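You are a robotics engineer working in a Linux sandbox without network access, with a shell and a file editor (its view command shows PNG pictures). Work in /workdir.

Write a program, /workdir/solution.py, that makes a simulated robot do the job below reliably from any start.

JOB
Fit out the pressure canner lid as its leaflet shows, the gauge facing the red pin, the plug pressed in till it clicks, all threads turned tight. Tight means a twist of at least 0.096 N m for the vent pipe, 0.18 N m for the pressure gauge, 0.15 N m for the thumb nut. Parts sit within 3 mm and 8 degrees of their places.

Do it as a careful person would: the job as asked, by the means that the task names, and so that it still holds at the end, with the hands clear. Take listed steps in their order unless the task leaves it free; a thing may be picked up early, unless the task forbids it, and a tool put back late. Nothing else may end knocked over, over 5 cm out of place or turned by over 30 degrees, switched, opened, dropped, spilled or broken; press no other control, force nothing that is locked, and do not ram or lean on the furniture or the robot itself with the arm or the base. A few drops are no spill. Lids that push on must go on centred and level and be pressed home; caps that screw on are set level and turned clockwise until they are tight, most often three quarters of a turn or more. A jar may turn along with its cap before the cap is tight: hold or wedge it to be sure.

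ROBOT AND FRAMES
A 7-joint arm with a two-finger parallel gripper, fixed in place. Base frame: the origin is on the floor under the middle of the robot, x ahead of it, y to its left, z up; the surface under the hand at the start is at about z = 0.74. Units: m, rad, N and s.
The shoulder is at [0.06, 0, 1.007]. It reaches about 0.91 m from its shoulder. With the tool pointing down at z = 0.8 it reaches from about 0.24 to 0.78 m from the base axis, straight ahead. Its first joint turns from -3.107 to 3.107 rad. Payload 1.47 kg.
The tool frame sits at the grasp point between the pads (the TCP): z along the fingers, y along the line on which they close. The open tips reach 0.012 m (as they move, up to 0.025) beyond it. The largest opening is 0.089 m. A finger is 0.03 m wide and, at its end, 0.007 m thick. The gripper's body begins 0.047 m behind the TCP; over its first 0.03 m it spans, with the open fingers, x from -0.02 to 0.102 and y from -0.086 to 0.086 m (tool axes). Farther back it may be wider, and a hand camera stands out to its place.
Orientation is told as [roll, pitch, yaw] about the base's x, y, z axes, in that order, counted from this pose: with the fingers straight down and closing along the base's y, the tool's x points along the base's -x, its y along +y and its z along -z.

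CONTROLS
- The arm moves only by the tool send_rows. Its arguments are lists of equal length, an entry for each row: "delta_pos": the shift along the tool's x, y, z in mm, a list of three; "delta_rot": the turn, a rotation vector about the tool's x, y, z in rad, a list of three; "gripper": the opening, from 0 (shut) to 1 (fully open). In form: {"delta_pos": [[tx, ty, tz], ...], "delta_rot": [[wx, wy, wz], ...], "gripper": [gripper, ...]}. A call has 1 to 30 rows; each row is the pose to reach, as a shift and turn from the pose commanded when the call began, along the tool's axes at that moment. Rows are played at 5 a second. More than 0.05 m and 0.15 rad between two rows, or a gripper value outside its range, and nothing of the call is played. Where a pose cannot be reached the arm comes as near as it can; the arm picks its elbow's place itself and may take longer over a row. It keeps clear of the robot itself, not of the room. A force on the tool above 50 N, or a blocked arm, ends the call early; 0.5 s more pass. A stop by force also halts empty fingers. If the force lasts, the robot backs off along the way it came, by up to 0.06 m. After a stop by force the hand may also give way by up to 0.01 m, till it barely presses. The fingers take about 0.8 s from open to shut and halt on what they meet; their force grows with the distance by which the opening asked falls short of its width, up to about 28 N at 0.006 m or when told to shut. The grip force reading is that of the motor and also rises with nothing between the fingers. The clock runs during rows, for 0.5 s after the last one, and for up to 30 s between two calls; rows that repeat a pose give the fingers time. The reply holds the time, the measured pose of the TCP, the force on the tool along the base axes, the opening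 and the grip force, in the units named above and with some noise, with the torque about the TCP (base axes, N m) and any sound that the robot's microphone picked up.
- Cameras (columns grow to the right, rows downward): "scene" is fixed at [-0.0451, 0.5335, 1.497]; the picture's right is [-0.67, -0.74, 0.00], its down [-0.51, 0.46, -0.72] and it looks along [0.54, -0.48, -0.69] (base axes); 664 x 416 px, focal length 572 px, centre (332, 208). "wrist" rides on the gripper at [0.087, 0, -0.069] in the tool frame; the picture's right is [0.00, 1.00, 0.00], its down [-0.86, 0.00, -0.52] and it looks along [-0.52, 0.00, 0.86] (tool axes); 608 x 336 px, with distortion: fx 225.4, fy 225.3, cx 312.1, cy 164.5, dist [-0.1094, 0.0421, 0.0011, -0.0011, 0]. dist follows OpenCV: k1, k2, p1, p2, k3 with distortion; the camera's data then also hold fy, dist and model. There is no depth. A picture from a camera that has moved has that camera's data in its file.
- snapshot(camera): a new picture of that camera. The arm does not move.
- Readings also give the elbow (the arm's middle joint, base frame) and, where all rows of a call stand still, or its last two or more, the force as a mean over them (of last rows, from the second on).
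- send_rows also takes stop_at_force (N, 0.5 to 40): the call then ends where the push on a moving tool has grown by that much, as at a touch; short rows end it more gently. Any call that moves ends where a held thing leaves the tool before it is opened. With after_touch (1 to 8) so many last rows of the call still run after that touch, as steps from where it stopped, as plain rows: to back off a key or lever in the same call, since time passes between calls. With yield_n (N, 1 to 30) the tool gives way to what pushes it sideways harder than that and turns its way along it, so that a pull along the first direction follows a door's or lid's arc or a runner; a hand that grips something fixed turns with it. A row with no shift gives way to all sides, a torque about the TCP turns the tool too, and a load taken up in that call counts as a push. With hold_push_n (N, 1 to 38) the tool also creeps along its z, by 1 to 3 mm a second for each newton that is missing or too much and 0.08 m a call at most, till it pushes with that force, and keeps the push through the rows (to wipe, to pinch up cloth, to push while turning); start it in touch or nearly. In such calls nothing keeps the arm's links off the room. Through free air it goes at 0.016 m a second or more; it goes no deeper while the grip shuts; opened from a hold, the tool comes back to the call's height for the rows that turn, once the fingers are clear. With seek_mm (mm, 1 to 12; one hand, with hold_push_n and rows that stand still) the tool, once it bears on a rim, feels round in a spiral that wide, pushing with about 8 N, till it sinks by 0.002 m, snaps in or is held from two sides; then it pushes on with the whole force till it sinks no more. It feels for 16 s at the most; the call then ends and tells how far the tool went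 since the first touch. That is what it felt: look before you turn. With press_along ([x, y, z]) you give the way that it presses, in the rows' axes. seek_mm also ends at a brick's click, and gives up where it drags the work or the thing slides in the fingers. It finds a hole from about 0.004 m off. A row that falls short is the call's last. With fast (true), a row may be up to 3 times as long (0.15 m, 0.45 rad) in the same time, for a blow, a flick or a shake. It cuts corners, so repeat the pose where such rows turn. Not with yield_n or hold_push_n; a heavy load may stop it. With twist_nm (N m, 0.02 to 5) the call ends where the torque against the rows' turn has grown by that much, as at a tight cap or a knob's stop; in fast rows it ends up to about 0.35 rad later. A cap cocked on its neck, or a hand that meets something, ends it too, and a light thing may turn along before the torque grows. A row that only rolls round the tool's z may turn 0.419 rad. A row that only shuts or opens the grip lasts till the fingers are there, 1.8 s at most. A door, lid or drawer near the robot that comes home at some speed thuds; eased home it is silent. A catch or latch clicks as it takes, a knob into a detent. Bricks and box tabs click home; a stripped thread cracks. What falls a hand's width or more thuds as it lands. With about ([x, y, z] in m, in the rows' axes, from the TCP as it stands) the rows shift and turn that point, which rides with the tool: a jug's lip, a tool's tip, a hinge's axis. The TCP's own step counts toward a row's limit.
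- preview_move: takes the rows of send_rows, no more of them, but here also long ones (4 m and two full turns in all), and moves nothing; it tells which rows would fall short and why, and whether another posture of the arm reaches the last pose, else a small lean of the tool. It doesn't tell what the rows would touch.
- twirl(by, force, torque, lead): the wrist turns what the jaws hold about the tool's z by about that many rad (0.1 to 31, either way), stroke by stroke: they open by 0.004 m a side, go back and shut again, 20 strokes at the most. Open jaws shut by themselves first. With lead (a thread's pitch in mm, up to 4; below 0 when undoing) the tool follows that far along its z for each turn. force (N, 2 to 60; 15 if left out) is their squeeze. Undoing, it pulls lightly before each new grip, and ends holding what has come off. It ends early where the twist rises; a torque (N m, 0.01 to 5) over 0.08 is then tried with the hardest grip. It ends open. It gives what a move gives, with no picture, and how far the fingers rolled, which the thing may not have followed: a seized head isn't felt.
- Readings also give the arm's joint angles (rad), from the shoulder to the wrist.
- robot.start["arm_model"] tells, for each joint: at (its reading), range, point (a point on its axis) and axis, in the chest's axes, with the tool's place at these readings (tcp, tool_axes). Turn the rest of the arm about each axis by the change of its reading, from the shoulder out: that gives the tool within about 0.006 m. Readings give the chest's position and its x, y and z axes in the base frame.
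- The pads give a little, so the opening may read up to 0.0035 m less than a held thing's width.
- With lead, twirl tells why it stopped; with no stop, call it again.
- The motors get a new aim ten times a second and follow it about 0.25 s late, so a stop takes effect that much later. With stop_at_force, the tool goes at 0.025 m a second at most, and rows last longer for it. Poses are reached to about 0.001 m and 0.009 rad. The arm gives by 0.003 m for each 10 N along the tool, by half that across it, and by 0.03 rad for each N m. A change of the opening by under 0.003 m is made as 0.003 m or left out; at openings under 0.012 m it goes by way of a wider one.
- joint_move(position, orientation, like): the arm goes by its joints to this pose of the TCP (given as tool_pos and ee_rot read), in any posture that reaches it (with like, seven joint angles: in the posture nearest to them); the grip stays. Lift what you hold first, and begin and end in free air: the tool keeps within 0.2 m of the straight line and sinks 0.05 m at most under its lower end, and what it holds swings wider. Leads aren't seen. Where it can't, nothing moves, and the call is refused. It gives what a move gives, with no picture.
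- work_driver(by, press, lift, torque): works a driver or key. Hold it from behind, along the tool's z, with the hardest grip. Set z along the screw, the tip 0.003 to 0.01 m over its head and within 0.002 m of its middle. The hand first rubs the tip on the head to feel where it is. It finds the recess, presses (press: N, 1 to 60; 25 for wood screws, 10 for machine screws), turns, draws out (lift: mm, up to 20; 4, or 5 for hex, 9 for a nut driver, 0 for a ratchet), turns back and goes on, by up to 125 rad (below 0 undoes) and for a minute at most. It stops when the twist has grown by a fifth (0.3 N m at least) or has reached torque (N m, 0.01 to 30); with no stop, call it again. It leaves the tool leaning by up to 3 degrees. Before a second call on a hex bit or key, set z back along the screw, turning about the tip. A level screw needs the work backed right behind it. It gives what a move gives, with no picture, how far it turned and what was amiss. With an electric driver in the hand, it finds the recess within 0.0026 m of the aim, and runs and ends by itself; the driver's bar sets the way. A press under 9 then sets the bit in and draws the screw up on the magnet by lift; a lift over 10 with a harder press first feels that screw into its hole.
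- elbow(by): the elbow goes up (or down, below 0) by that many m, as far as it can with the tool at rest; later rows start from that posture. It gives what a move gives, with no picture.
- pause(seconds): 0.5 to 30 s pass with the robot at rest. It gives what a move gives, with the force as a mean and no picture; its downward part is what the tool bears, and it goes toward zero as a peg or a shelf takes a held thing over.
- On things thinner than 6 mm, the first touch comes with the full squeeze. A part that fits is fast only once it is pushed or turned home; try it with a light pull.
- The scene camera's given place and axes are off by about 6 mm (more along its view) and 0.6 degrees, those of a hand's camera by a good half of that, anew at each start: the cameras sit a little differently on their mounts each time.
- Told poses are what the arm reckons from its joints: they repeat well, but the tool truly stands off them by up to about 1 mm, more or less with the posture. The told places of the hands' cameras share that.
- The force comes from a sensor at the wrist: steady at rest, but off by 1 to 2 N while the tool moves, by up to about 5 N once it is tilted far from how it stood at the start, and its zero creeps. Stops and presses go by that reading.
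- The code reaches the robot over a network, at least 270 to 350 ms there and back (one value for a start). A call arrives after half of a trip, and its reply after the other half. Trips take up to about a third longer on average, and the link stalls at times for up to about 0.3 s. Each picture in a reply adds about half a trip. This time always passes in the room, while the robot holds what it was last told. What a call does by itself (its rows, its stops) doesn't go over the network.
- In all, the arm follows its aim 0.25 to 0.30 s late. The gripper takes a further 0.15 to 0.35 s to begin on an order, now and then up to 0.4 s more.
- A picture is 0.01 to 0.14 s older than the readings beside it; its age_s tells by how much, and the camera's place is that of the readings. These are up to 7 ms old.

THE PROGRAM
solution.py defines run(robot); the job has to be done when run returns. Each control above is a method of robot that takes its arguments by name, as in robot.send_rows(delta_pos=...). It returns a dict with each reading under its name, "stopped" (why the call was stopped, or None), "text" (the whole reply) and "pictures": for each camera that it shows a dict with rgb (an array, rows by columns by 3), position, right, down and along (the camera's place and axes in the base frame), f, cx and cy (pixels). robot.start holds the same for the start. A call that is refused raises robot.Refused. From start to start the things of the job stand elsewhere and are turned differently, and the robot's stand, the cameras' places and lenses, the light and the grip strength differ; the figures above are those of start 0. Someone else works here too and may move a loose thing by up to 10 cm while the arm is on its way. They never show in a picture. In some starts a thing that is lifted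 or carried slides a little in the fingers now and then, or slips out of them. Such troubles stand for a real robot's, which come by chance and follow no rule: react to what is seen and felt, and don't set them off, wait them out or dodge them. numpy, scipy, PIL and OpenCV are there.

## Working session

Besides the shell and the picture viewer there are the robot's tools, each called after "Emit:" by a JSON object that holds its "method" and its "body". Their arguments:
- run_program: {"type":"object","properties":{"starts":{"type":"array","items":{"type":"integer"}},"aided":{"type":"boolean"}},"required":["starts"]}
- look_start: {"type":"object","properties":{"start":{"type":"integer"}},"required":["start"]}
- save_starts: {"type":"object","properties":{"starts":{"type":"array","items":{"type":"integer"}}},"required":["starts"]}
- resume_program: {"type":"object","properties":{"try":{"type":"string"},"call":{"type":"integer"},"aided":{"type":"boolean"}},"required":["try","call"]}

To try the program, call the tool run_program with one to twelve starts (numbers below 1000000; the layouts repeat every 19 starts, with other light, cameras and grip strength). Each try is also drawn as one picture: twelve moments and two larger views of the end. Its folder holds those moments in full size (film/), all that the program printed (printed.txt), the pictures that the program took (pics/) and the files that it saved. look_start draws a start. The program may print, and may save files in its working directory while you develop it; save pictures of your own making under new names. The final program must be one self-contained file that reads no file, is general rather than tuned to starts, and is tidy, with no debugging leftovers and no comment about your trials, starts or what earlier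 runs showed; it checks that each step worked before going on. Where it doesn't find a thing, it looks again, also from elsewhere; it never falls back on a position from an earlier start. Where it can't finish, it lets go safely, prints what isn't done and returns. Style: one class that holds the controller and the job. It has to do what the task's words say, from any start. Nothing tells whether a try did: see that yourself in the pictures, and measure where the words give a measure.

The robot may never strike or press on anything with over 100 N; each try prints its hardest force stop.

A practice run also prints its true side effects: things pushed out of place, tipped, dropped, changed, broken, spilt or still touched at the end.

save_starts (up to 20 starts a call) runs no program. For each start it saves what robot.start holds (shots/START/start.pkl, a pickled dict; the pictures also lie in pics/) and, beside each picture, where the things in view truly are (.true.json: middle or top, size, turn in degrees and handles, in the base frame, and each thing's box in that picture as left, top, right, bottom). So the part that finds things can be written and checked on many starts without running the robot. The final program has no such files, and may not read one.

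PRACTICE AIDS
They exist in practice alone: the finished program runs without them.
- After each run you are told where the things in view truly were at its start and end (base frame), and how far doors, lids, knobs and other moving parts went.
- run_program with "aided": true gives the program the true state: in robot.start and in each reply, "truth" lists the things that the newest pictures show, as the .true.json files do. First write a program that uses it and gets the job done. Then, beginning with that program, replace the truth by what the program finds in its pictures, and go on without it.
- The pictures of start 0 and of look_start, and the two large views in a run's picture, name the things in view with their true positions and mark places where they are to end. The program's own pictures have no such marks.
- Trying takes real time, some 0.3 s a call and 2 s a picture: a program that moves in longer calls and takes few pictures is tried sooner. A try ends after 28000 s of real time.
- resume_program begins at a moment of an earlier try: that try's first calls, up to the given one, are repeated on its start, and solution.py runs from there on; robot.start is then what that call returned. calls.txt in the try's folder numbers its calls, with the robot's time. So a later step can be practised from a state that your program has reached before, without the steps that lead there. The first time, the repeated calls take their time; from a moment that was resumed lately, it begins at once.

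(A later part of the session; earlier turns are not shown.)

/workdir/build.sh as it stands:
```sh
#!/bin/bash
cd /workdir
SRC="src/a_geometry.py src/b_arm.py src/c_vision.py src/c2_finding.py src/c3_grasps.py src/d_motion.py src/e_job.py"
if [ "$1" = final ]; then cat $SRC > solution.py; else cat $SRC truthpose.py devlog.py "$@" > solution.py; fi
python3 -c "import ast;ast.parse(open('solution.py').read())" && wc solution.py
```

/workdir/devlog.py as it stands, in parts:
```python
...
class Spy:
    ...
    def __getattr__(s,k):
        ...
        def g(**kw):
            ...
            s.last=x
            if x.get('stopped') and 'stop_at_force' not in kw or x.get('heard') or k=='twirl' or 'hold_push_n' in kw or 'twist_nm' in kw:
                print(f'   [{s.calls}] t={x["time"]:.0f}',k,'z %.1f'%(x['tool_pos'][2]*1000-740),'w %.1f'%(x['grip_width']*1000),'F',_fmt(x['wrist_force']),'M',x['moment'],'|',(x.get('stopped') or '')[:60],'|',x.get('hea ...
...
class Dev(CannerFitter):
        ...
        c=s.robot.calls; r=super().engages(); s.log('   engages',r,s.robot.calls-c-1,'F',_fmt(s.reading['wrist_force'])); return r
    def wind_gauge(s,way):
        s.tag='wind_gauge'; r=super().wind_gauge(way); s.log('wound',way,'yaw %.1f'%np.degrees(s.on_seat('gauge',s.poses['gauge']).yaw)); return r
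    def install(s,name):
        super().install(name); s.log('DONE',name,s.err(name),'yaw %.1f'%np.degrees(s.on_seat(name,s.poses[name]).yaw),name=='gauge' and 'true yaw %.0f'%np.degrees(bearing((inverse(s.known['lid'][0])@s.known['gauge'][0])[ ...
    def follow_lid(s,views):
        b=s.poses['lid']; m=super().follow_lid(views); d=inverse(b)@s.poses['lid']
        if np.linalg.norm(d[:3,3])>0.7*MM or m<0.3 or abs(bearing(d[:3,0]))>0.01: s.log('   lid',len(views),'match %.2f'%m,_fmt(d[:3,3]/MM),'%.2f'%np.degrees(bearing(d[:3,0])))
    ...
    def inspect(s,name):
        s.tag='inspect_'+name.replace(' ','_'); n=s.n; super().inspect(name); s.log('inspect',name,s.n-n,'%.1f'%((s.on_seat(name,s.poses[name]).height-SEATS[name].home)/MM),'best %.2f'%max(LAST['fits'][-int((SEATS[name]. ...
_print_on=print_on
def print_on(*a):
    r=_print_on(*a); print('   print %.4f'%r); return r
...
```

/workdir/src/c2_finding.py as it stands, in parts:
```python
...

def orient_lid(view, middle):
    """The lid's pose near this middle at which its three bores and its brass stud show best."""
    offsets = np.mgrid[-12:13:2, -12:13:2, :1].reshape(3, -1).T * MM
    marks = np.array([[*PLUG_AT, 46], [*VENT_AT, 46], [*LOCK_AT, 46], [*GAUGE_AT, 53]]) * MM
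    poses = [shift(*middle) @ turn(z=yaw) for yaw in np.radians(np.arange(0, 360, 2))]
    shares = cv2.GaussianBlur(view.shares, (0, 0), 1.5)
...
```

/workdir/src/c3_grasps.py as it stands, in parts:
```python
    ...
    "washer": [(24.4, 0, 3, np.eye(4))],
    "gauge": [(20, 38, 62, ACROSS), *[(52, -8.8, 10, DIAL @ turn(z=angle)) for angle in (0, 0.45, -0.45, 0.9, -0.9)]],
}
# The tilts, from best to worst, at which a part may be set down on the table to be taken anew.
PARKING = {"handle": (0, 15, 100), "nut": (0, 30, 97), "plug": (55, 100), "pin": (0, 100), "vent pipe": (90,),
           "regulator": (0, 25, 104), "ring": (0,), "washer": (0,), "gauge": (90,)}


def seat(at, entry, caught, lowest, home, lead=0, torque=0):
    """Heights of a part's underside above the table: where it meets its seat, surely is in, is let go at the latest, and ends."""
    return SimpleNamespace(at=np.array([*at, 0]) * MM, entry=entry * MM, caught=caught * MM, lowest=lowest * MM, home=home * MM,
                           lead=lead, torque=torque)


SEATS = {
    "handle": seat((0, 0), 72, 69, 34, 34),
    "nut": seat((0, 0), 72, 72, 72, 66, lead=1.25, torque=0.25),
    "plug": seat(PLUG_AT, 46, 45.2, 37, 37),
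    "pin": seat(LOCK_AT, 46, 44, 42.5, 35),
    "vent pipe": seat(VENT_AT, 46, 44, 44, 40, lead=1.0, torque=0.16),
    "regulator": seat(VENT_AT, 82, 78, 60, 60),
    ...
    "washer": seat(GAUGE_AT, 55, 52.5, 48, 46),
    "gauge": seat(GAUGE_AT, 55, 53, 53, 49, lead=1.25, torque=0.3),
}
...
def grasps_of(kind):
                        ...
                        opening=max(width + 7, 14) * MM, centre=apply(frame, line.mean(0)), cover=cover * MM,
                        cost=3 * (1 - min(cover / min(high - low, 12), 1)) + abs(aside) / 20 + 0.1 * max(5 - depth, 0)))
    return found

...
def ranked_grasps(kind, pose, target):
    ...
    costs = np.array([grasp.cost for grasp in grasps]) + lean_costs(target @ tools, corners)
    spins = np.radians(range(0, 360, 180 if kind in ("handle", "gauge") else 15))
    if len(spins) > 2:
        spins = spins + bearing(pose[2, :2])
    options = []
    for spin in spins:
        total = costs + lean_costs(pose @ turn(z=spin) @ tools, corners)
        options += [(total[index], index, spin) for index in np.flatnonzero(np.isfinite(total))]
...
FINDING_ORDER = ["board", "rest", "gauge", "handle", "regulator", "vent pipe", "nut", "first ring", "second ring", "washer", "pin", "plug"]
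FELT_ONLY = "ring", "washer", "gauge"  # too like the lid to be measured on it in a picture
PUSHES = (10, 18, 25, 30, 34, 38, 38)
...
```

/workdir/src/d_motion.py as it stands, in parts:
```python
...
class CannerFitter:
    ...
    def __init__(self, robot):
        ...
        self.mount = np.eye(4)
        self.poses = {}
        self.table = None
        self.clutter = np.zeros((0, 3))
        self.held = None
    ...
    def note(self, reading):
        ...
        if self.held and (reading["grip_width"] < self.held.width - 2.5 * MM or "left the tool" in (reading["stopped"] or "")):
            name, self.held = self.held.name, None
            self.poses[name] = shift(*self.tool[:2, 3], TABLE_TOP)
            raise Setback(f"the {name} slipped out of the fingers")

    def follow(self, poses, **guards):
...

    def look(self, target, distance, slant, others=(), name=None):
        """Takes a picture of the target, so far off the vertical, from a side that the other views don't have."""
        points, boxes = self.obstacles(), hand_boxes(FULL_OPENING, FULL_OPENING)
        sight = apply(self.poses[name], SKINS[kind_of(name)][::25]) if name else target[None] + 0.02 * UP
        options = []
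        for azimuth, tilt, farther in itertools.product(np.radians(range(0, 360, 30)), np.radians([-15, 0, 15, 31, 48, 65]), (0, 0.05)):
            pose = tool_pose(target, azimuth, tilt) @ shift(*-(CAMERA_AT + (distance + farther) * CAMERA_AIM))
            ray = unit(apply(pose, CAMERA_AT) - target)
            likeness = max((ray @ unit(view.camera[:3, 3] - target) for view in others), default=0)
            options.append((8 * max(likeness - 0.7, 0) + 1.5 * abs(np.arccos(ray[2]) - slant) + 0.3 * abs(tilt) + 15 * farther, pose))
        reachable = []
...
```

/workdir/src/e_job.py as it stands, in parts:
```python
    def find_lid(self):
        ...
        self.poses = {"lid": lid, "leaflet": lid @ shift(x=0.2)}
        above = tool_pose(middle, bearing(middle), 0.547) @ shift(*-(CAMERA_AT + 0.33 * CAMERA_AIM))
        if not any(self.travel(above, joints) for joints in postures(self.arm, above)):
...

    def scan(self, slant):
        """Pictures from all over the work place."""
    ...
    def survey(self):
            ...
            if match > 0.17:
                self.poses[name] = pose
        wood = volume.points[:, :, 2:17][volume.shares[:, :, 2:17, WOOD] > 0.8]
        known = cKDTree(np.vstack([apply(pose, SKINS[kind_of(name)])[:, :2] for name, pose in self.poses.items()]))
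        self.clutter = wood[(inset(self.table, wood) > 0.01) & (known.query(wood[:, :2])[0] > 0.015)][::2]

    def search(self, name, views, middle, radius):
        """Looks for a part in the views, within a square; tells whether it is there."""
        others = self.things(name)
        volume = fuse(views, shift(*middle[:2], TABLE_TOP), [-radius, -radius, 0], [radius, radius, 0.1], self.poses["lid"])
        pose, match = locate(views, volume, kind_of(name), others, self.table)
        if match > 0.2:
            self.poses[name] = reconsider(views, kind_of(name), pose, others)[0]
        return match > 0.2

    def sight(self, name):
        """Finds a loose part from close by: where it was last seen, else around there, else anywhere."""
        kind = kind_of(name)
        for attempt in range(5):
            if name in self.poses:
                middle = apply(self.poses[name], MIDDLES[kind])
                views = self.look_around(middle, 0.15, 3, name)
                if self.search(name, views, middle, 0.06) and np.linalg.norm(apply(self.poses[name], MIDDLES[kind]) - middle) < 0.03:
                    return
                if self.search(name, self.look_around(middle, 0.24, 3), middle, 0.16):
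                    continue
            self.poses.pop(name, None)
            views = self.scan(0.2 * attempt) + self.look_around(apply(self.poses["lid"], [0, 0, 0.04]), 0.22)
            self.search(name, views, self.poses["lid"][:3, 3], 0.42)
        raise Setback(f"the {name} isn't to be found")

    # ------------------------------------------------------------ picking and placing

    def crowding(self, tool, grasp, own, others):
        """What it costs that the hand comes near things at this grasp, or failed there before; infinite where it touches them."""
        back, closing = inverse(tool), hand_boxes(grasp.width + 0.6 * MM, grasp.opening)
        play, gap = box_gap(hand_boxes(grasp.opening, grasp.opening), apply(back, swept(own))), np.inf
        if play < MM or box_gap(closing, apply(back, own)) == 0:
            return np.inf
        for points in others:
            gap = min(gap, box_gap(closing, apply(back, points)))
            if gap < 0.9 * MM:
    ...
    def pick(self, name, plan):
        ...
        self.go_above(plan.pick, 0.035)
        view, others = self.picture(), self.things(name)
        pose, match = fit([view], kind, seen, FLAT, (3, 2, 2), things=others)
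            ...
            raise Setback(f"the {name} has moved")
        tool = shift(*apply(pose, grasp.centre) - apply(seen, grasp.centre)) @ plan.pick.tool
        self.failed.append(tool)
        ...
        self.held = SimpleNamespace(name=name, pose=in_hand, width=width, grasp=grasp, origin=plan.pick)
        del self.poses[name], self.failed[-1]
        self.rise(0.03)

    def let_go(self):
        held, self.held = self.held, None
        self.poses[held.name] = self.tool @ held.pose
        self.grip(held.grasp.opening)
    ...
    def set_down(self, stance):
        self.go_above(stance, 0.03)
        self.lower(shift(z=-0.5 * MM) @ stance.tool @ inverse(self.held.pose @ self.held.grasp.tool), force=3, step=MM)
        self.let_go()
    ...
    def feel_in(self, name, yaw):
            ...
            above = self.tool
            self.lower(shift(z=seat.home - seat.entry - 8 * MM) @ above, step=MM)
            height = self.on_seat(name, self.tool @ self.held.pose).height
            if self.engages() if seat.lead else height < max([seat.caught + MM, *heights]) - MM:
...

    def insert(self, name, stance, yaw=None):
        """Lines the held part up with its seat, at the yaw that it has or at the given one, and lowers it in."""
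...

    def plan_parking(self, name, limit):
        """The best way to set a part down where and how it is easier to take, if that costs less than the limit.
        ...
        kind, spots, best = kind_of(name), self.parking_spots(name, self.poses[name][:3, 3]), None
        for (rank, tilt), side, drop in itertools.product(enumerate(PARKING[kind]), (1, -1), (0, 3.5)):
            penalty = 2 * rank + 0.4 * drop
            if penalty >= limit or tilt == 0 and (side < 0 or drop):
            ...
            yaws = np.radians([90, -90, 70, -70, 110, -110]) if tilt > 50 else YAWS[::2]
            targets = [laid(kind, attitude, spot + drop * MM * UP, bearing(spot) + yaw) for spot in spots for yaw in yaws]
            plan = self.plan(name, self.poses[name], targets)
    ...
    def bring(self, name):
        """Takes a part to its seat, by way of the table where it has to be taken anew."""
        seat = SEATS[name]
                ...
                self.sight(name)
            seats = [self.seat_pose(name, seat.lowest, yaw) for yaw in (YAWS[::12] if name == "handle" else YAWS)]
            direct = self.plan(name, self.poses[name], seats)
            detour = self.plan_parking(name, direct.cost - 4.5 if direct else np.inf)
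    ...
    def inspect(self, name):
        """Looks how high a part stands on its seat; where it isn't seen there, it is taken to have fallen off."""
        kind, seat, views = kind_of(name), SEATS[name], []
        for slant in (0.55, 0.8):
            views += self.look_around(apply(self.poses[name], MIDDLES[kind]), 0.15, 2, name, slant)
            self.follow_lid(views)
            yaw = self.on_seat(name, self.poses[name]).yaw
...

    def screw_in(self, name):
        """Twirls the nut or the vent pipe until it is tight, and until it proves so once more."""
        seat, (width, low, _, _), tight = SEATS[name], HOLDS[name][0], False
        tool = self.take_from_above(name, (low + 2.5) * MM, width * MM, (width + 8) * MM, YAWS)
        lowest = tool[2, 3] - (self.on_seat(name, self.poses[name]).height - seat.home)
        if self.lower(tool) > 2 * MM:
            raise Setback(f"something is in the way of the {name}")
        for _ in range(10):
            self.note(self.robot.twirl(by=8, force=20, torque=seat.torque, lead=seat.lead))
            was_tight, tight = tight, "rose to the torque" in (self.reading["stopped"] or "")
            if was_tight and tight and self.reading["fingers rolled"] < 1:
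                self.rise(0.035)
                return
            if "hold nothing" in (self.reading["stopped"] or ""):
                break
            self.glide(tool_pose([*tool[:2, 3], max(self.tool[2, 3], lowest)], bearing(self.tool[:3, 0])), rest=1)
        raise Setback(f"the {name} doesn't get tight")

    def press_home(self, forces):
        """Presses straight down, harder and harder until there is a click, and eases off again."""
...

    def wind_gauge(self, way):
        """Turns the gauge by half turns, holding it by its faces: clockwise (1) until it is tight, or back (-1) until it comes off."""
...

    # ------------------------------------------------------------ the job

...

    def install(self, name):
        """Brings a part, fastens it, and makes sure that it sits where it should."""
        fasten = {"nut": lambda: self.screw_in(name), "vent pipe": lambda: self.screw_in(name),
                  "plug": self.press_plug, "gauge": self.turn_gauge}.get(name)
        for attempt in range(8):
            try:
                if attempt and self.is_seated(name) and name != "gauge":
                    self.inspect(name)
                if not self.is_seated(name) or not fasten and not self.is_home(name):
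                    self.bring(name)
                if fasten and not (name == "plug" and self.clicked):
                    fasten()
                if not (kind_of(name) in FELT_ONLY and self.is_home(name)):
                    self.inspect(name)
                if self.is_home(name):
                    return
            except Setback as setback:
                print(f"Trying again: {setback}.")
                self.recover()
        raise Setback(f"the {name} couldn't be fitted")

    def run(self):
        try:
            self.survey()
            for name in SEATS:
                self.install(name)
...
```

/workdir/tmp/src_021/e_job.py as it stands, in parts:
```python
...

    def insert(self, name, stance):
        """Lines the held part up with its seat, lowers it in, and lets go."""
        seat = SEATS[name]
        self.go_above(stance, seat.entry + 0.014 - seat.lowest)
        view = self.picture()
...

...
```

```bash
cd /workdir; rm -rf tmp/src_027; cp -r src tmp/src_027; python3 - <<'E'
from ed import *
sub('src/c3_grasps.py',[
('''    "gauge": [(20, 38, 62, ACROSS), *[(52, -8.8, 10, DIAL @ turn(z=angle)) for angle in (0, 0.45, -0.45, 0.9, -0.9)]],''',
'''    "gauge": [(20, 38, 62, ACROSS), (20, 38, 62, inverse(ACROSS)),
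              *[(52, -8.8, 10, turn(z=side) @ DIAL @ turn(z=angle)) for side in (0, np.pi) for angle in (0, 0.45, -0.45, 0.9, -0.9)]],'''),
('''# The tilts, from best to worst, at which a part may be set down on the table to be taken anew.
PARKING = {"handle": (0, 15, 100), "nut": (0, 30, 97), "plug": (55, 100), "pin": (0, 100), "vent pipe": (90,),
           "regulator": (0, 25, 104), "ring": (0,), "washer": (0,), "gauge": (90,)}''',
'''# The tilts at which a part may be set down on the table to be taken anew, each with its cost.
PARKING = {"handle": {0: 0, 15: 2, 100: 4}, "nut": {0: 0, 30: 2, 97: 4}, "plug": {55: 0, 100: 2}, "pin": {0: 0, 100: 2},
           "vent pipe": {90: 0}, "regulator": {0: 0, 25: 2, 104: 4}, "ring": {0: 0}, "washer": {0: 0}, "gauge": {0: 0, 90: 4}}'''),
('''def seat(at, entry, caught, lowest, home, lead=0, torque=0):
    """Heights of a part's underside above the table: where it meets its seat, surely is in, is let go at the latest, and ends."""
    return SimpleNamespace(at=np.array([*at, 0]) * MM, entry=entry * MM, caught=caught * MM, lowest=lowest * MM, home=home * MM,
                           lead=lead, torque=torque)
''','''def seat(at, entry, caught, lowest, home, lead=0, tight=0, yaws=None):
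    """Heights of a part's underside above the table: where it meets its seat, surely is in, is let go at the latest, and ends."""
    return SimpleNamespace(at=np.array([*at, 0]) * MM, entry=entry * MM, caught=caught * MM, lowest=lowest * MM, home=home * MM,
                           lead=lead, tight=tight, yaws=yaws)
'''),
('seat((0, 0), 72, 69, 34, 34)','seat((0, 0), 72, 69, 34, 34, yaws=[0, np.pi])'),
('lead=1.25, torque=0.25','lead=1.25, tight=0.15'),('lead=1.0, torque=0.16','lead=1.0, tight=0.096'),
('lead=1.25, torque=0.3)','lead=1.25, tight=0.18, yaws=[np.pi + 0.04])'),
('''cost=3 * (1 - min(cover / min(high - low, 12), 1)) + abs(aside) / 20 + 0.1 * max(5 - depth, 0)))''',
 '''cost=3 * (1 - min(cover / min(high - low, 12), 1)) + abs(aside) / 20 + 0.1 * max(5 - depth, 0)
                        + 0.6 * (kind == "gauge" and hold > 1)))'''),
('''    spins = np.radians(range(0, 360, 180 if kind in ("handle", "gauge") else 15))
    if len(spins) > 2:
        spins = spins + bearing(pose[2, :2])
    options = []
    for spin in spins:
''','''    options = []
    for spin in {"handle": [0, np.pi], "gauge": [0]}.get(kind, YAWS + bearing(pose[2, :2])):
'''),
])
sub('src/d_motion.py',[
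('''FELT_ONLY = "ring", "washer", "gauge"  # too like the lid to be measured on it in a picture''',
 '''# Parts too like the lid to be measured on it in a picture are felt instead, with the fingers this far open.
PROBED = {"ring": 24 * MM, "washer": 14 * MM, "gauge": 0}'''),
('''        self.poses = {}
        self.table''','''        self.poses = {}
        self.traces = {}
        self.table'''),
('''            name, self.held = self.held.name, None
            self.poses[name] = shift(*self.tool[:2, 3], TABLE_TOP)
            raise Setback(f"the {name} slipped out of the fingers")
''','''            name, pose, self.held = self.held.name, self.tool @ self.held.pose, None
            place = self.on_seat(name, pose)
            self.lose(name, pose)
            if place.off < 0.012:
                self.poses[name] = self.seat_pose(name, SEATS[name].entry, place.yaw)
            raise Setback(f"the {name} slipped out of the fingers")

    def lose(self, name, pose):
        """Forgets where a part is, but for the place near which it is to be sought."""
        self.poses.pop(name, None)
        self.traces[name] = np.array([*apply(pose, MIDDLES[kind_of(name)])[:2], TABLE_TOP + 0.025])
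'''),
('''    def look(self, target, distance, slant, others=(), name=None):
        """Takes a picture of the target, so far off the vertical, from a side that the other views don't have."""''',
'''    def look(self, target, distance, slant, others=(), name=None, side=np.zeros(3)):
        """Takes a picture of the target, so far off the vertical: from the given side, or from one that the other views don't have."""'''),
('''            options.append((8 * max(likeness - 0.7, 0) + 1.5 * abs(np.arccos(ray[2]) - slant) + 0.3 * abs(tilt) + 15 * farther, pose))''',
'''            cost = 8 * max(likeness - 0.7, 0) + 1.5 * abs(np.arccos(ray[2]) - slant) - 4 * ray @ side
            options.append((cost + 0.3 * abs(tilt) + 15 * farther, pose))'''),
])
P='src/e_job.py'
block(P,'        above = tool_pose(middle, bearing(middle), 0.547)','    def scan(self','''        views = [self.look_down_on_lid()]
        lid = orient_lid(views[0], spot_lid(views[0])[0], np.radians(range(0, 360, 2)))
        self.poses = {"lid": lid, "leaflet": lid @ shift(x=LEAFLET_BEHIND - 0.02)}
        self.clutter = apply(self.poses["leaflet"], np.vstack([SKINS["leaflet"] + [0, side, 0] for side in (-0.06, 0.06)]))
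        views += self.look_around(apply(lid, [0, 0, 0.04]), 0.19, 3)
        self.mount, self.poses["lid"] = calibrate(views, lid)
        self.follow_lid(views)
        return views

    def look_down_on_lid(self):
        middle = self.poses["lid"][:3, 3]
        above = tool_pose(middle, bearing(middle), 0.547) @ shift(*-(CAMERA_AT + 0.33 * CAMERA_AIM))
        if not any(self.travel(above, joints) for joints in postures(self.arm, above)):
            raise Setback("there is no way to the lid")
        return self.picture()

    def move_lid(self, lid):
        move = lid @ inverse(self.poses["lid"])
        for name in ["lid", *filter(self.is_seated, SEATS)]:
            self.poses[name] = move @ self.poses[name]

    def follow_lid(self, views):
        """Measures anew where the lid stands, with what is on it. Where the views don't show it there, it is sought from above."""
        things = {**self.things("lid"), **({self.held.name: self.tool @ self.held.pose} if self.held else {})}
        lid, match = fit(views, "lid", self.poses["lid"], LEVEL if len(views) > 1 else FLAT, (8, 6, 4, 3, 2, 2), things=things)
        if match > 0.17:
            return self.move_lid(lid)
        self.rise(0.07)
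        view = self.look_down_on_lid()
        lid = orient_lid(view, spot_lid(view)[0], bearing(lid[:3, 0]) + np.radians(range(-50, 51, 2)))
        fits = [fit([view], "lid", start, FLAT, (8, 6, 4, 3, 2, 2)) for start in (lid, self.poses["lid"])]
        self.move_lid(max(fits, key=lambda option: option[1])[0])
        raise Setback("the lid wasn't where it had been")

''')
block(P,'    def sight(self, name):','    # ---------------------------------------------------------'+'--- picking','''    def sight(self, name):
        """Finds a loose part from close by: where it was last seen, else around there, else anywhere."""
        kind = kind_of(name)
        for attempt in range(6):
            if name in self.poses:
                middle = apply(self.poses[name], MIDDLES[kind])
                views = self.look_around(middle, 0.15, 3, name)
                self.lose(name, self.poses[name])
                if self.search(name, views, middle, 0.06) and np.linalg.norm(apply(self.poses[name], MIDDLES[kind]) - middle) < 0.03:
                    return self.read_dial() if name == "gauge" else None
            if name not in self.poses and name in self.traces:
                self.search(name, self.look_around(self.traces[name], 0.24, 3), self.traces.pop(name), 0.16)
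            if name not in self.poses:
                views = self.scan(0.15 * attempt) + self.look_around(apply(self.poses["lid"], [0, 0, 0.04]), 0.22)
                self.search(name, views, self.poses["lid"][:3, 3], 0.42)
        raise Setback(f"the {name} isn't to be found")

    def read_dial(self):
        """Looks which side of the standing gauge is its face."""
        gauge = self.poses["gauge"]
        if gauge[2, 2] > 0.9:
            views = [view for side in (1, -1) for view in self.look(apply(gauge, DIAL[:3, 3]), 0.16, 0.9, (), "gauge", side * gauge[:3, 0])]
            if print_on(views, gauge) < 0:
                self.poses["gauge"] = gauge @ turn(z=np.pi)

''')
sub(P,[
('''        del self.poses[name], self.failed[-1]
        self.rise(0.03)
''','''        del self.poses[name], self.failed[-1]
        if self.on_seat(name, seen).off < 3 * MM and not self.glide(shift(z=0.012) @ self.tool, step=MM, stop_at_force=7):
            self.let_go()
            raise Setback(f"the {name} is fast on its seat")
        self.rise(0.03)
'''),
('''self.lower(shift(z=-0.5 * MM) @ stance.tool''','''self.lower(shift(z=-3 * MM) @ stance.tool'''),
('''            self.lower(shift(z=seat.home - seat.entry - 8 * MM) @ above, step=MM)
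''','''            for _ in range(2 if seat.lead else 1):
                self.lower(shift(z=seat.home - seat.entry - 8 * MM) @ above, step=MM)
'''),
])
block(P,'    def insert(self','    def plan_parking','''    def insert(self, name, stance):
        """Lines the held part up with its seat and lowers it in."""
        seat = SEATS[name]
        self.go_above(stance, seat.entry + 0.014 - seat.lowest)
        for _ in range(2):
            view = self.picture()
            self.check_hold(view)
            self.follow_lid([view])
            own_yaw = self.on_seat(name, self.tool @ self.held.pose).yaw
            if self.feel_in(name, min(seat.yaws or [own_yaw], key=lambda yaw: abs(wrap(yaw - own_yaw)))):
                return
            self.rise(0.009)
        raise Setback(f"the {name} doesn't go into its place")

''')
sub(P,[
('''for (rank, tilt), side, drop in itertools.product(enumerate(PARKING[kind]), (1, -1), (0, 3.5)):
            penalty = 2 * rank + 0.4 * drop''','''for tilt, side, drop in itertools.product(PARKING[kind], (1, -1), (0, 3.5)):
            penalty = PARKING[kind][tilt] + 0.4 * drop'''),
('''        """Takes a part to its seat, by way of the table where it has to be taken anew."""''',
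 '''        """Takes a part to its seat, by way of the table where it has to be taken anew, as a lying gauge always has."""'''),
('''for yaw in (YAWS[::12] if name == "handle" else YAWS)]
            direct = self.plan(name, self.poses[name], seats)''','''for yaw in seat.yaws or YAWS]
            direct = self.plan(name, self.poses[name], seats) if name != "gauge" or self.poses[name][2, 2] > 0.9 else None'''),
('''        kind, seat, views = kind_of(name), SEATS[name], []
        for slant''','''        kind, seat, views = kind_of(name), SEATS[name], []
        if kind in PROBED:
            return self.probe(name)
        for slant'''),
('''                self.poses[name] = pose
                return
        self.poses[name] = self.seat_pose(name, 0)
''','''                self.poses[name] = pose
                return
        self.lose(name, self.poses[name])

    def probe(self, name):
        """Feels how high a part stands on its seat; where nothing is felt there, it is taken to have fallen off."""
        seat, opening, yaw = SEATS[name], PROBED[kind_of(name)], self.on_seat(name, self.poses[name]).yaw
        self.poses[name] = self.seat_pose(name, seat.entry, yaw)
        tool = self.take_from_above(name, SKINS[kind_of(name)][:, 2].max(), opening, opening, YAWS)
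        height = seat.home - 4 * MM + self.lower(shift(z=seat.home - 4 * MM - seat.entry) @ tool, force=3)
        self.rise(seat.entry - height + 0.015)
        self.poses[name] = self.seat_pose(name, height, yaw)
        if height < seat.home - 1.5 * MM:
            self.lose(name, self.poses[name])
'''),
])
block(P,'    def screw_in(self','    def press_home','''    def screw_in(self, name):
        """Twirls the nut or the vent pipe until it proves tight twice over; fingers that slip on it ask for less to spare."""
        seat, (width, low, _, _), proofs = SEATS[name], HOLDS[name][0], 0
        tool = self.take_from_above(name, (low + 2.5) * MM, width * MM, (width + 8) * MM, YAWS)
        lowest = tool[2, 3] - (self.on_seat(name, self.poses[name]).height - seat.home)
        if self.lower(tool) > 2 * MM:
            raise Setback(f"something is in the way of the {name}")
        for spare in [1.6] * 6 + [1.25] * 5:
            self.note(self.robot.twirl(by=8, force=20, torque=spare * seat.tight, lead=seat.lead))
            proofs = proofs + 1 if "rose to the torque" in (self.reading["stopped"] or "") else 0
            if proofs > (1 if self.reading["fingers rolled"] < 1 else 2):
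                return self.rise(0.035)
            if "hold nothing" in (self.reading["stopped"] or ""):
                break
            self.glide(tool_pose([*tool[:2, 3], max(self.tool[2, 3], lowest)], bearing(self.tool[:3, 0])), rest=1)
        raise Setback(f"the {name} doesn't get tight")

''')
block(P,'    def wind_gauge(self','    # ---------------------------------------------------------'+'--- the job','''    def wind_gauge(self, angle, twist):
        """Turns the gauge clockwise by the angle, half a turn at a time, unless the twist stops it; tells whether it did stop."""
        seat, yaw, way = SEATS["gauge"], bearing(self.poses["gauge"][:3, 0]), np.sign(angle)
        tool = self.take_from_above("gauge", 0.038, 0.02, 0.074, [yaw + np.pi / 2, yaw - np.pi / 2])
        if self.lower(tool) > 2 * MM:
            raise Setback("something is in the way of the gauge")
        hold = inverse(tool) @ self.poses["gauge"]
        while True:
            if self.grip(0) < 0.016:
                self.lose("gauge", self.poses["gauge"])
                raise Setback("the fingers missed the gauge")
            stroke = way * min(2.8 - way * self.joints[6], np.pi, abs(angle))
            goals = [shift(*self.tool[:3, 3] - part / (2 * np.pi) * seat.lead * MM * UP) @ turn(z=-part) @ shift(*-self.tool[:3, 3]) @ self.tool
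                     for part in np.linspace(0, stroke, 4)[1:]]
            stopped = not all(self.glide(goal, turn_step=0.04, twist_nm=twist) for goal in goals)
            self.poses["gauge"], angle = self.tool @ hold, angle - stroke
            if stopped or abs(angle) < 0.01:
                self.grip(0.034)
                self.rise(0.045)
                return stopped
            self.grip(0.074)
            azimuth = bearing(self.tool[:3, 0])
            for back in (np.pi / 2, np.pi):
                self.glide(tool_pose([*tool[:2, 3], goals[-1][2, 3]], azimuth + way * back), turn_step=0.3, rest=1)
            hold = turn(z=np.pi) @ hold

    def screw_on_gauge(self):
        """Screws the gauge on. It gets tight after whole turns, so where it then faces wrongly it is undone and started anew."""
        seat = SEATS["gauge"]
        turns = round((seat.lowest - seat.home) / (seat.lead * MM))
        for _ in range(3):
            if not self.wind_gauge(2 * np.pi * (turns + 1), 1.5 * seat.tight):
                raise Setback("the gauge doesn't get tight")
            yaw = bearing(self.poses["gauge"][:3, 0])
            self.follow_lid(self.look_around(apply(self.poses["lid"], [0, 0, 0.04]), 0.22))
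            self.poses["gauge"] = self.seat_pose("gauge", seat.home, yaw - bearing(self.poses["lid"][:3, 0]))
            self.read_dial()
            if abs(wrap(self.on_seat("gauge", self.poses["gauge"]).yaw - np.pi)) < 0.1:
                return self.probe("gauge")
            self.wind_gauge(-2 * np.pi * turns - 0.2, 2.5 * seat.tight)
            self.bring("gauge")
        raise Setback("the gauge doesn't come to face the pin")

''')
block(P,'    def install(self','    def run(self','''    def install(self, name):
        """Brings a part, fastens it, and makes sure that it sits where it should."""
        fasten = {"nut": lambda: self.screw_in(name), "vent pipe": lambda: self.screw_in(name),
                  "plug": self.press_plug, "gauge": self.screw_on_gauge}.get(name)
        fastenings = 0
        for attempt in range(10):
            try:
                if attempt and self.is_seated(name):
                    self.inspect(name)
                if not self.is_home(name) and (not self.is_seated(name) or not fasten or fastenings > 1):
                    fastenings = 0
                    self.bring(name)
                if fasten and not (name == "plug" and self.clicked):
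                    fastenings += 1
                    fasten()
                if name in self.poses and not (kind_of(name) in PROBED and self.is_home(name)):
                    self.inspect(name)
                if self.is_home(name):
                    return
            except Setback as setback:
                print(f"Trying again: {setback}.")
                self.recover()
        raise Setback(f"the {name} couldn't be fitted")

''')
sub('src/c2_finding.py',[('def orient_lid(view, middle):\n    """The lid\'s pose near this middle at which','def orient_lid(view, middle, yaws):\n    """The lid\'s pose, near this middle and at one of these yaws, at which'),
('for yaw in np.radians(np.arange(0, 360, 2))]','for yaw in yaws]')])
sub('devlog.py',[
('''    def wind_gauge(s,way):
        s.tag='wind_gauge'; r=super().wind_gauge(way); s.log('wound',way,'yaw''','''    def probe(s,name):
        s.tag='probe'; super().probe(name); s.log('probe',name,'%.1f'%((s.on_seat(name,s.poses[name]).height-SEATS[name].home)/MM) if name in s.poses else 'ABSENT')
    def wind_gauge(s,*a):
        s.tag='wind_gauge'; r=super().wind_gauge(*a); s.log('wound',a,r,'yaw'''),
('''b=s.poses['lid']; m=super().follow_lid(views); d=''','''b=s.poses['lid']; super().follow_lid(views); m=LAST['fit']; d='''),
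('''super().inspect(name); s.log(''','''super().inspect(name)
        if name not in s.poses: return s.log('inspect',name,'ABSENT')
        if kind_of(name) not in PROBED: s.log('''),
('''super().install(name); s.log('DONE',name,s.err(name),''','''super().install(name); s.log('DONE',name,s.err(name) if kind_of(name) not in ('ring','washer') else '','''),
('''name=='gauge' and 'true yaw %.0f'%np.degrees(bearing((inverse(s.known['lid'][0])@s.known['gauge'][0])[:3,0])) if s.T else '')''','''name=='gauge' and 'true yaw %.0f'%np.degrees(bearing((inverse(s.known['lid'][0])@s.known['gauge'][0])[:3,0])) or '' if s.T else '')'''),
(''' or 'twist_nm' in kw:''',''':'''),
('s.n>200','s.n>260'),
])
E
grep -n "FELT_ONLY\|\.torque" src/*.py; ./build.sh; python3 - <<'E'
import time,os
os.chdir('/workdir/tmp'); t=time.time(); exec(open('/workdir/solution.py').read()); print(time.time()-t, len(grasps_of('gauge')))
E
```

```text
src/c3_grasps.py:103:FELT_ONLY = "ring", "washer", "gauge"  # too like the lid to be measured on it in a picture
src/e_job.py:352:            self.note(self.robot.twirl(by=8, force=20, torque=seat.torque, lead=seat.lead))
src/e_job.py:390:            free = all(self.glide(goal, turn_step=0.06, twist_nm=seat.torque if way > 0 else 1) for goal in goals)
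src/e_job.py:469:                if not (kind_of(name) in FELT_ONLY and self.is_home(name)):
 1552  9913 85480 solution.pyTraceback (most recent call last):
  File "<stdin>", line 36, in <module>
  File "/workdir/ed.py", line 4, in sub
    assert a in s,(p,a)
           ^^^^^^
AssertionError: ('src/d_motion.py', 'FELT_ONLY = "ring", "washer", "gauge"  # too like the lid to be measured on it in a picture')
```

```bash
ls -t /tmp/bash_jobs.$UID/ | head -3; for d in $(ls -t /tmp/bash_jobs.$UID/ | head -2); do ls -la /tmp/bash_jobs.$UID/$d; done
```

```text
ab196a86c6c5
total 20
drwx------ 2 agent agent 4096 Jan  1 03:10 .
drwx------ 3 agent agent 4096 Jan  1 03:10 ..
-rw-r--r-- 1 agent agent    5 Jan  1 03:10 pid
-rw-r--r-- 1 agent agent    0 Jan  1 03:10 stderr
-rw-r--r-- 1 agent agent   13 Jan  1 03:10 stdout
-rw-r--r-- 1 agent agent  312 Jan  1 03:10 waiter
```

```bash
cd /workdir; cat > tmp/ed1.py <<'E'
from ed import *
sub('src/c3_grasps.py',[
('''FELT_ONLY = "ring", "washer", "gauge"  # too like the lid to be measured on it in a picture''',
 '''# Parts too like the lid to be measured on it in a picture are felt instead, with the fingers this far open.
PROBED = {"ring": 24 * MM, "washer": 14 * MM, "gauge": 0}''')])
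sub('src/d_motion.py',[
('''        self.poses = {}
        self.table''','''        self.poses = {}
        self.traces = {}
        self.table'''),
('''            name, self.held = self.held.name, None
            self.poses[name] = shift(*self.tool[:2, 3], TABLE_TOP)
            raise Setback(f"the {name} slipped out of the fingers")
''','''            name, pose, self.held = self.held.name, self.tool @ self.held.pose, None
            place = self.on_seat(name, pose)
            self.lose(name, pose)
            if place.off < 0.012:
                self.poses[name] = self.seat_pose(name, SEATS[name].entry, place.yaw)
            raise Setback(f"the {name} slipped out of the fingers")

    def lose(self, name, pose):
        """Forgets where a part is, but for the place near which it is to be sought."""
        self.poses.pop(name, None)
        self.traces[name] = np.array([*apply(pose, MIDDLES[kind_of(name)])[:2], TABLE_TOP + 0.025])
'''),
('''    def look(self, target, distance, slant, others=(), name=None):
        """Takes a picture of the target, so far off the vertical, from a side that the other views don't have."""''',
'''    def look(self, target, distance, slant, others=(), name=None, side=np.zeros(3)):
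        """Takes a picture of the target, so far off the vertical: from the given side, or from one that the other views don't have."""'''),
('''            options.append((8 * max(likeness - 0.7, 0) + 1.5 * abs(np.arccos(ray[2]) - slant) + 0.3 * abs(tilt) + 15 * farther, pose))''',
'''            cost = 8 * max(likeness - 0.7, 0) + 1.5 * abs(np.arccos(ray[2]) - slant) - 4 * ray @ side
            options.append((cost + 0.3 * abs(tilt) + 15 * farther, pose))'''),
])
P='src/e_job.py'
block(P,'        above = tool_pose(middle, bearing(middle), 0.547)','    def scan(self','''        views = [self.look_down_on_lid()]
        lid = orient_lid(views[0], spot_lid(views[0])[0], np.radians(range(0, 360, 2)))
        self.poses = {"lid": lid, "leaflet": lid @ shift(x=LEAFLET_BEHIND - 0.02)}
        self.clutter = apply(self.poses["leaflet"], np.vstack([SKINS["leaflet"] + [0, side, 0] for side in (-0.06, 0.06)]))
        views += self.look_around(apply(lid, [0, 0, 0.04]), 0.19, 3)
        self.mount, self.poses["lid"] = calibrate(views, lid)
        self.follow_lid(views)
        return views

    def look_down_on_lid(self):
        middle = self.poses["lid"][:3, 3]
        above = tool_pose(middle, bearing(middle), 0.547) @ shift(*-(CAMERA_AT + 0.33 * CAMERA_AIM))
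        if not any(self.travel(above, joints) for joints in postures(self.arm, above)):
            raise Setback("there is no way to the lid")
        return self.picture()

    def move_lid(self, lid):
        move = lid @ inverse(self.poses["lid"])
        for name in ["lid", *filter(self.is_seated, SEATS)]:
            self.poses[name] = move @ self.poses[name]

    def follow_lid(self, views):
        """Measures anew where the lid stands, with what is on it. Where the views don't show it there, it is sought from above."""
        things = {**self.things("lid"), **({self.held.name: self.tool @ self.held.pose} if self.held else {})}
        lid, match = fit(views, "lid", self.poses["lid"], LEVEL if len(views) > 1 else FLAT, (8, 6, 4, 3, 2, 2), things=things)
        if match > 0.17:
            return self.move_lid(lid)
        self.rise(0.07)
        view = self.look_down_on_lid()
        lid = orient_lid(view, spot_lid(view)[0], bearing(lid[:3, 0]) + np.radians(range(-50, 51, 2)))
        fits = [fit([view], "lid", start, FLAT, (8, 6, 4, 3, 2, 2)) for start in (lid, self.poses["lid"])]
        self.move_lid(max(fits, key=lambda option: option[1])[0])
        raise Setback("the lid wasn't where it had been")

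''')
block(P,'    def sight(self, name):','    # ---------------------------------------------------------'+'--- picking','''    def sight(self, name):
        """Finds a loose part from close by: where it was last seen, else around there, else anywhere."""
        kind = kind_of(name)
        for attempt in range(6):
            if name in self.poses:
                middle = apply(self.poses[name], MIDDLES[kind])
                views = self.look_around(middle, 0.15, 3, name)
                self.lose(name, self.poses[name])
                if self.search(name, views, middle, 0.06) and np.linalg.norm(apply(self.poses[name], MIDDLES[kind]) - middle) < 0.03:
                    return self.read_dial() if name == "gauge" else None
            if name not in self.poses and name in self.traces:
                self.search(name, self.look_around(self.traces[name], 0.24, 3), self.traces.pop(name), 0.16)
            if name not in self.poses:
                views = self.scan(0.15 * attempt) + self.look_around(apply(self.poses["lid"], [0, 0, 0.04]), 0.22)
                self.search(name, views, self.poses["lid"][:3, 3], 0.42)
        raise Setback(f"the {name} isn't to be found")

    def read_dial(self):
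        """Looks which side of the standing gauge is its face."""
        gauge = self.poses["gauge"]
        if gauge[2, 2] > 0.9:
            views = [view for side in (1, -1) for view in self.look(apply(gauge, DIAL[:3, 3]), 0.16, 0.9, (), "gauge", side * gauge[:3, 0])]
            if print_on(views, gauge) < 0:
                self.poses["gauge"] = gauge @ turn(z=np.pi)

''')
block(P,'        view, others = self.picture(), self.things(name)','        tool = shift(*apply(pose, grasp.centre)','''        view, seated = self.picture(), self.is_seated(name)
        pose, match = (seen, 1) if seated else fit([view], kind, seen, FLAT, (3, 2, 2), things=self.things(name))
        if match < 0.15 or np.linalg.norm(apply(pose, MIDDLES[kind]) - apply(seen, MIDDLES[kind])) > 2.5 * MM:
            raise Setback(f"the {name} has moved")
''')
sub(P,[
('''        del self.poses[name], self.failed[-1]
        self.rise(0.03)
''','''        del self.poses[name], self.failed[-1]
        if seated and not self.glide(shift(z=0.012) @ self.tool, step=MM, stop_at_force=7):
            self.let_go()
            raise Setback(f"the {name} is fast on its seat")
        self.rise(0.03)
'''),
('''self.lower(shift(z=-0.5 * MM) @ stance.tool''','''self.lower(shift(z=-3 * MM) @ stance.tool'''),
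('''            self.lower(shift(z=seat.home - seat.entry - 8 * MM) @ above, step=MM)
''','''            for _ in range(2 if seat.lead else 1):
                self.lower(shift(z=seat.home - seat.entry - 8 * MM) @ above, step=MM)
'''),
])
block(P,'    def insert(self','    def plan_parking','''    def insert(self, name, stance):
        """Lines the held part up with its seat and lowers it in."""
        seat = SEATS[name]
        self.go_above(stance, seat.entry + 0.014 - seat.lowest)
        for _ in range(2):
            view = self.picture()
            self.check_hold(view)
            self.follow_lid([view])
            own_yaw = self.on_seat(name, self.tool @ self.held.pose).yaw
            if self.feel_in(name, min(seat.yaws or [own_yaw], key=lambda yaw: abs(wrap(yaw - own_yaw)))):
                return
            self.rise(0.009)
        raise Setback(f"the {name} doesn't go into its place")

''')
sub(P,[
('''for (rank, tilt), side, drop in itertools.product(enumerate(PARKING[kind]), (1, -1), (0, 3.5)):
            penalty = 2 * rank + 0.4 * drop''','''for tilt, side, drop in itertools.product(PARKING[kind], (1, -1), (0, 3.5)):
            penalty = PARKING[kind][tilt] + 0.4 * drop'''),
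('''        """Takes a part to its seat, by way of the table where it has to be taken anew."""''',
 '''        """Takes a part to its seat, by way of the table where it has to be taken anew, as a lying gauge always has."""'''),
('''for yaw in (YAWS[::12] if name == "handle" else YAWS)]
            direct = self.plan(name, self.poses[name], seats)''','''for yaw in seat.yaws or YAWS]
            direct = self.plan(name, self.poses[name], seats) if name != "gauge" or self.poses[name][2, 2] > 0.9 else None'''),
('''        kind, seat, views = kind_of(name), SEATS[name], []
        for slant''','''        kind, seat, views = kind_of(name), SEATS[name], []
        if kind in PROBED:
            return self.probe(name)
        for slant'''),
('''                self.poses[name] = pose
                return
        self.poses[name] = self.seat_pose(name, 0)
''','''                self.poses[name] = pose
                return
        self.lose(name, self.poses[name])

    def probe(self, name):
        """Feels how high a part stands on its seat; where nothing is felt there, it is taken to have fallen off."""
        seat, opening, yaw = SEATS[name], PROBED[kind_of(name)], self.on_seat(name, self.poses[name]).yaw
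        self.poses[name] = self.seat_pose(name, seat.entry, yaw)
        tool = self.take_from_above(name, SKINS[kind_of(name)][:, 2].max(), opening, opening, YAWS)
        height = seat.home - 4 * MM + self.lower(shift(z=seat.home - 4 * MM - seat.entry) @ tool, force=3)
        self.rise(seat.entry - height + 0.015)
        self.poses[name] = self.seat_pose(name, height, yaw)
        if height < seat.home - 1.5 * MM:
            self.lose(name, self.poses[name])
'''),
])
block(P,'    def screw_in(self','    def press_home','''    def screw_in(self, name):
        """Twirls the nut or the vent pipe until it proves tight twice over; fingers that slip on it ask for less to spare."""
        seat, (width, low, _, _), proofs = SEATS[name], HOLDS[name][0], 0
        tool = self.take_from_above(name, (low + 2.5) * MM, width * MM, (width + 8) * MM, YAWS)
        lowest = tool[2, 3] - (self.on_seat(name, self.poses[name]).height - seat.home)
        if self.lower(tool) > 2 * MM:
            raise Setback(f"something is in the way of the {name}")
        for spare in [1.6] * 6 + [1.25] * 5:
            self.note(self.robot.twirl(by=8, force=20, torque=spare * seat.tight, lead=seat.lead))
            proofs = proofs + 1 if "rose to the torque" in (self.reading["stopped"] or "") else 0
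            if proofs > (1 if self.reading["fingers rolled"] < 1 else 2):
                return self.rise(0.035)
            if "hold nothing" in (self.reading["stopped"] or ""):
                break
            self.glide(tool_pose([*tool[:2, 3], max(self.tool[2, 3], lowest)], bearing(self.tool[:3, 0])), rest=1)
        raise Setback(f"the {name} doesn't get tight")

''')
block(P,'    def wind_gauge(self','    # ---------------------------------------------------------'+'--- the job','''    def wind_gauge(self, angle, twist):
        """Turns the gauge clockwise by the angle, half a turn at a time, unless the twist stops it; tells whether it did stop."""
        seat, yaw, way = SEATS["gauge"], bearing(self.poses["gauge"][:3, 0]), np.sign(angle)
        tool = self.take_from_above("gauge", 0.038, 0.02, 0.074, [yaw + np.pi / 2, yaw - np.pi / 2])
        if self.lower(tool) > 2 * MM:
            raise Setback("something is in the way of the gauge")
        hold = inverse(tool) @ self.poses["gauge"]
        while True:
            if self.grip(0) < 0.016:
                self.lose("gauge", self.poses["gauge"])
                raise Setback("the fingers missed the gauge")
            stroke, azimuth = way * min(2.8 - way * self.joints[6], np.pi, abs(angle)), bearing(self.tool[:3, 0])
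            goals = [tool_pose(tool[:3, 3] - part / (2 * np.pi) * seat.lead * MM * UP, azimuth - part) for part in np.linspace(0, stroke, 4)[1:]]
            stopped = not all(self.glide(goal, turn_step=0.04, twist_nm=twist) for goal in goals)
            self.poses["gauge"], angle, tool = self.tool @ hold, angle - stroke, goals[-1]
            if stopped or abs(angle) < 0.01:
                self.grip(0.034)
                self.rise(0.045)
                return stopped
            self.grip(0.074)
            for back in (np.pi / 2, np.pi):
                self.glide(tool @ turn(z=-way * back), turn_step=0.3, rest=1)
            hold = turn(z=np.pi) @ hold

    def screw_on_gauge(self):
        """Screws the gauge on. It gets tight after whole turns, so where it then faces wrongly it is undone and started anew."""
        seat = SEATS["gauge"]
        turns = round((seat.lowest - seat.home) / (seat.lead * MM))
        for _ in range(3):
            if not self.wind_gauge(2 * np.pi * (turns + 1), 1.5 * seat.tight):
                raise Setback("the gauge doesn't get tight")
            yaw = bearing(self.poses["gauge"][:3, 0])
            self.follow_lid(self.look_around(apply(self.poses["lid"], [0, 0, 0.04]), 0.22))
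            self.poses["gauge"] = self.seat_pose("gauge", seat.home, yaw - bearing(self.poses["lid"][:3, 0]))
            self.read_dial()
            if abs(wrap(self.on_seat("gauge", self.poses["gauge"]).yaw - np.pi)) < 0.1:
                return self.probe("gauge")
            self.wind_gauge(-2 * np.pi * turns - 0.2, 0.6)
            self.bring("gauge")
        raise Setback("the gauge doesn't come to face the pin")

''')
block(P,'    def install(self','    def run(self','''    def install(self, name):
        """Brings a part, fastens it, and makes sure that it sits where it should."""
        fasten = {"nut": lambda: self.screw_in(name), "vent pipe": lambda: self.screw_in(name),
                  "plug": self.press_plug, "gauge": self.screw_on_gauge}.get(name)
        fastenings = 0
        for attempt in range(10):
            try:
                if attempt and self.is_seated(name):
                    self.inspect(name)
                if not self.is_home(name) and (not self.is_seated(name) or not fasten or fastenings > 1):
                    fastenings = 0
                    self.bring(name)
                if fasten and not (name == "plug" and self.clicked):
                    fastenings += 1
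                    fasten()
                if name in self.poses and not (kind_of(name) in PROBED and self.is_home(name)):
                    self.inspect(name)
                if self.is_home(name):
                    return
            except Setback as setback:
                print(f"Trying again: {setback}.")
                self.recover()
        raise Setback(f"the {name} couldn't be fitted")

''')
sub('src/c2_finding.py',[('def orient_lid(view, middle):\n    """The lid\'s pose near this middle at which','def orient_lid(view, middle, yaws):\n    """The lid\'s pose, near this middle and at one of these yaws, at which'),
('for yaw in np.radians(np.arange(0, 360, 2))]','for yaw in yaws]')])
sub('devlog.py',[
('''    def wind_gauge(s,way):
        s.tag='wind_gauge'; r=super().wind_gauge(way); s.log('wound',way,'yaw''','''    def probe(s,name):
        s.tag='probe'; super().probe(name); s.log('probe',name,'%.1f'%((s.on_seat(name,s.poses[name]).height-SEATS[name].home)/MM) if name in s.poses else 'ABSENT')
    def wind_gauge(s,*a):
        s.tag='wind_gauge'; r=super().wind_gauge(*a); s.log('wound',a,r,'yaw'''),
('''b=s.poses['lid']; m=super().follow_lid(views); d=''','''b=s.poses['lid']; super().follow_lid(views); m=LAST['fit']; d='''),
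('''super().inspect(name); s.log(''','''super().inspect(name)
        if name not in s.poses: return s.log('inspect',name,'ABSENT')
        if kind_of(name) not in PROBED: s.log('''),
('''super().install(name); s.log('DONE',name,s.err(name),''','''super().install(name); s.log('DONE',name,s.err(name) if kind_of(name) not in ('ring','washer') else '','''),
('''[:3,0])) if s.T else '')''','''[:3,0])) or '' if s.T else '')'''),
(''' or 'twist_nm' in kw:''',''':'''),
('s.n>200','s.n>260'),
])
E
python3 tmp/ed1.py 2>&1 | tail -3 || true; PYTHONPATH=$PYTHONPATH:. python3 tmp/ed1.py 2>&1 | tail -3; grep -n "FELT_ONLY\|\.torque" src/*.py; ./build.sh
```

```text
    assert a in s,(p,a)
           ^^^^^^
AssertionError: ('src/c3_grasps.py', 'FELT_ONLY = "ring", "washer", "gauge"  # too like the lid to be measured on it in a picture')
 1594 10225 87946 solution.py
```

```bash
cd /workdir; cat > tmp/e31.py <<'E'
def go(F):
    F.opening=FULL_OPENING
    F.install('gauge'); F.rise(0.05)
E
ls runs/027_start102 | grep -E "v_09[5-7]"; python3 mkres.py 027_start102 96 tmp/e31.py
```

```text
v_095_hover_washer.pkl
v_096_sight_gauge.pkl
v_097_sight_gauge.pkl
  1609  36358 631732 solution.py
resume at call 512
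```

Emit:
{"method": "resume_program", "body": {"try": "027_start102", "call": 512, "aided": true}}

```text
start 102: the program ran to its end; ended at 1874 s after 182 calls; force stops 0; side effects: none; picture: runs/029_start102/film.png
truly, at the start (base frame, m): lid handle middle [0.272, 0.694, 0.756], turned 48.0 degrees; lock pin middle [0.462, 0.323, 0.751], turned 108.0 degrees; regulator weight middle [0.114, 0.573, 0.76], turned -6.0 degrees; weight ring middle [0.139, 0.468, 0.744], turned 80.0 degrees; weight ring middle [0.218, 0.61, 0.744], turned 83.0 degrees; gauge washer middle [0.185, 0.532, 0.756], turned -50.0 degrees; thumb nut middle [0.198, 0.686, 0.746], turned 177.0 degrees; safety plug middle [0.586, 0.316, 0.749], turned -56.0 degrees; vent pipe middle [0.396, 0.219, 0.75], turned -33.0 degrees; pressure gauge middle [0.627, 0.337, 0.75], turned 179.0 degrees; long rail middle [0.064, 0.615, 0.762], turned -45.0 degrees; long rail middle [0.032, 0.647, 0.762], turned -45.0 degrees; washer rest middle [0.185, 0.532, 0.747], turned -50.0 degrees; short rail middle [0.16, 0.712, 0.762], turned -45.0 degrees; long rail middle [0.16, 0.776, 0.762], turned -45.0 degrees; towel holder middle [-0.025, 0.824, 0.749], turned -45.0 degrees
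truly, at the end (base frame, m): lid handle middle [0.369, 0.452, 0.79], turned -46.0 degrees; lock pin middle [0.318, 0.403, 0.786], turned 91.0 degrees; regulator weight middle [0.214, 0.547, 0.753], turned -130.0 degrees; weight ring middle [0.389, 0.375, 0.798], turned 58.0 degrees; weight ring middle [0.39, 0.376, 0.808], turned 62.0 degrees; thumb nut middle [0.368, 0.452, 0.812], turned -21.0 degrees; safety plug middle [0.295, 0.473, 0.787], turned 2.0 degrees; vent pipe middle [0.387, 0.378, 0.801], turned -168.0 degrees; pressure gauge middle [0.416, 0.498, 0.823], turned -45.0 degrees; canner lid leaflet middle [0.54, 0.625, 0.883], turned -45.0 degrees; pressure canner lid middle [0.368, 0.452, 0.776], turned -46.0 degrees; fittings board middle [0.527, 0.329, 0.753], turned -45.0 degrees; washer rest middle [0.179, 0.53, 0.747], turned -45.0 degrees; short rail middle [0.16, 0.712, 0.762], turned -45.0 degrees; short rail middle [0.225, 0.776, 0.762], turned -45.0 degrees; long rail middle [0.16, 0.776, 0.762], turned -45.0 degrees
```

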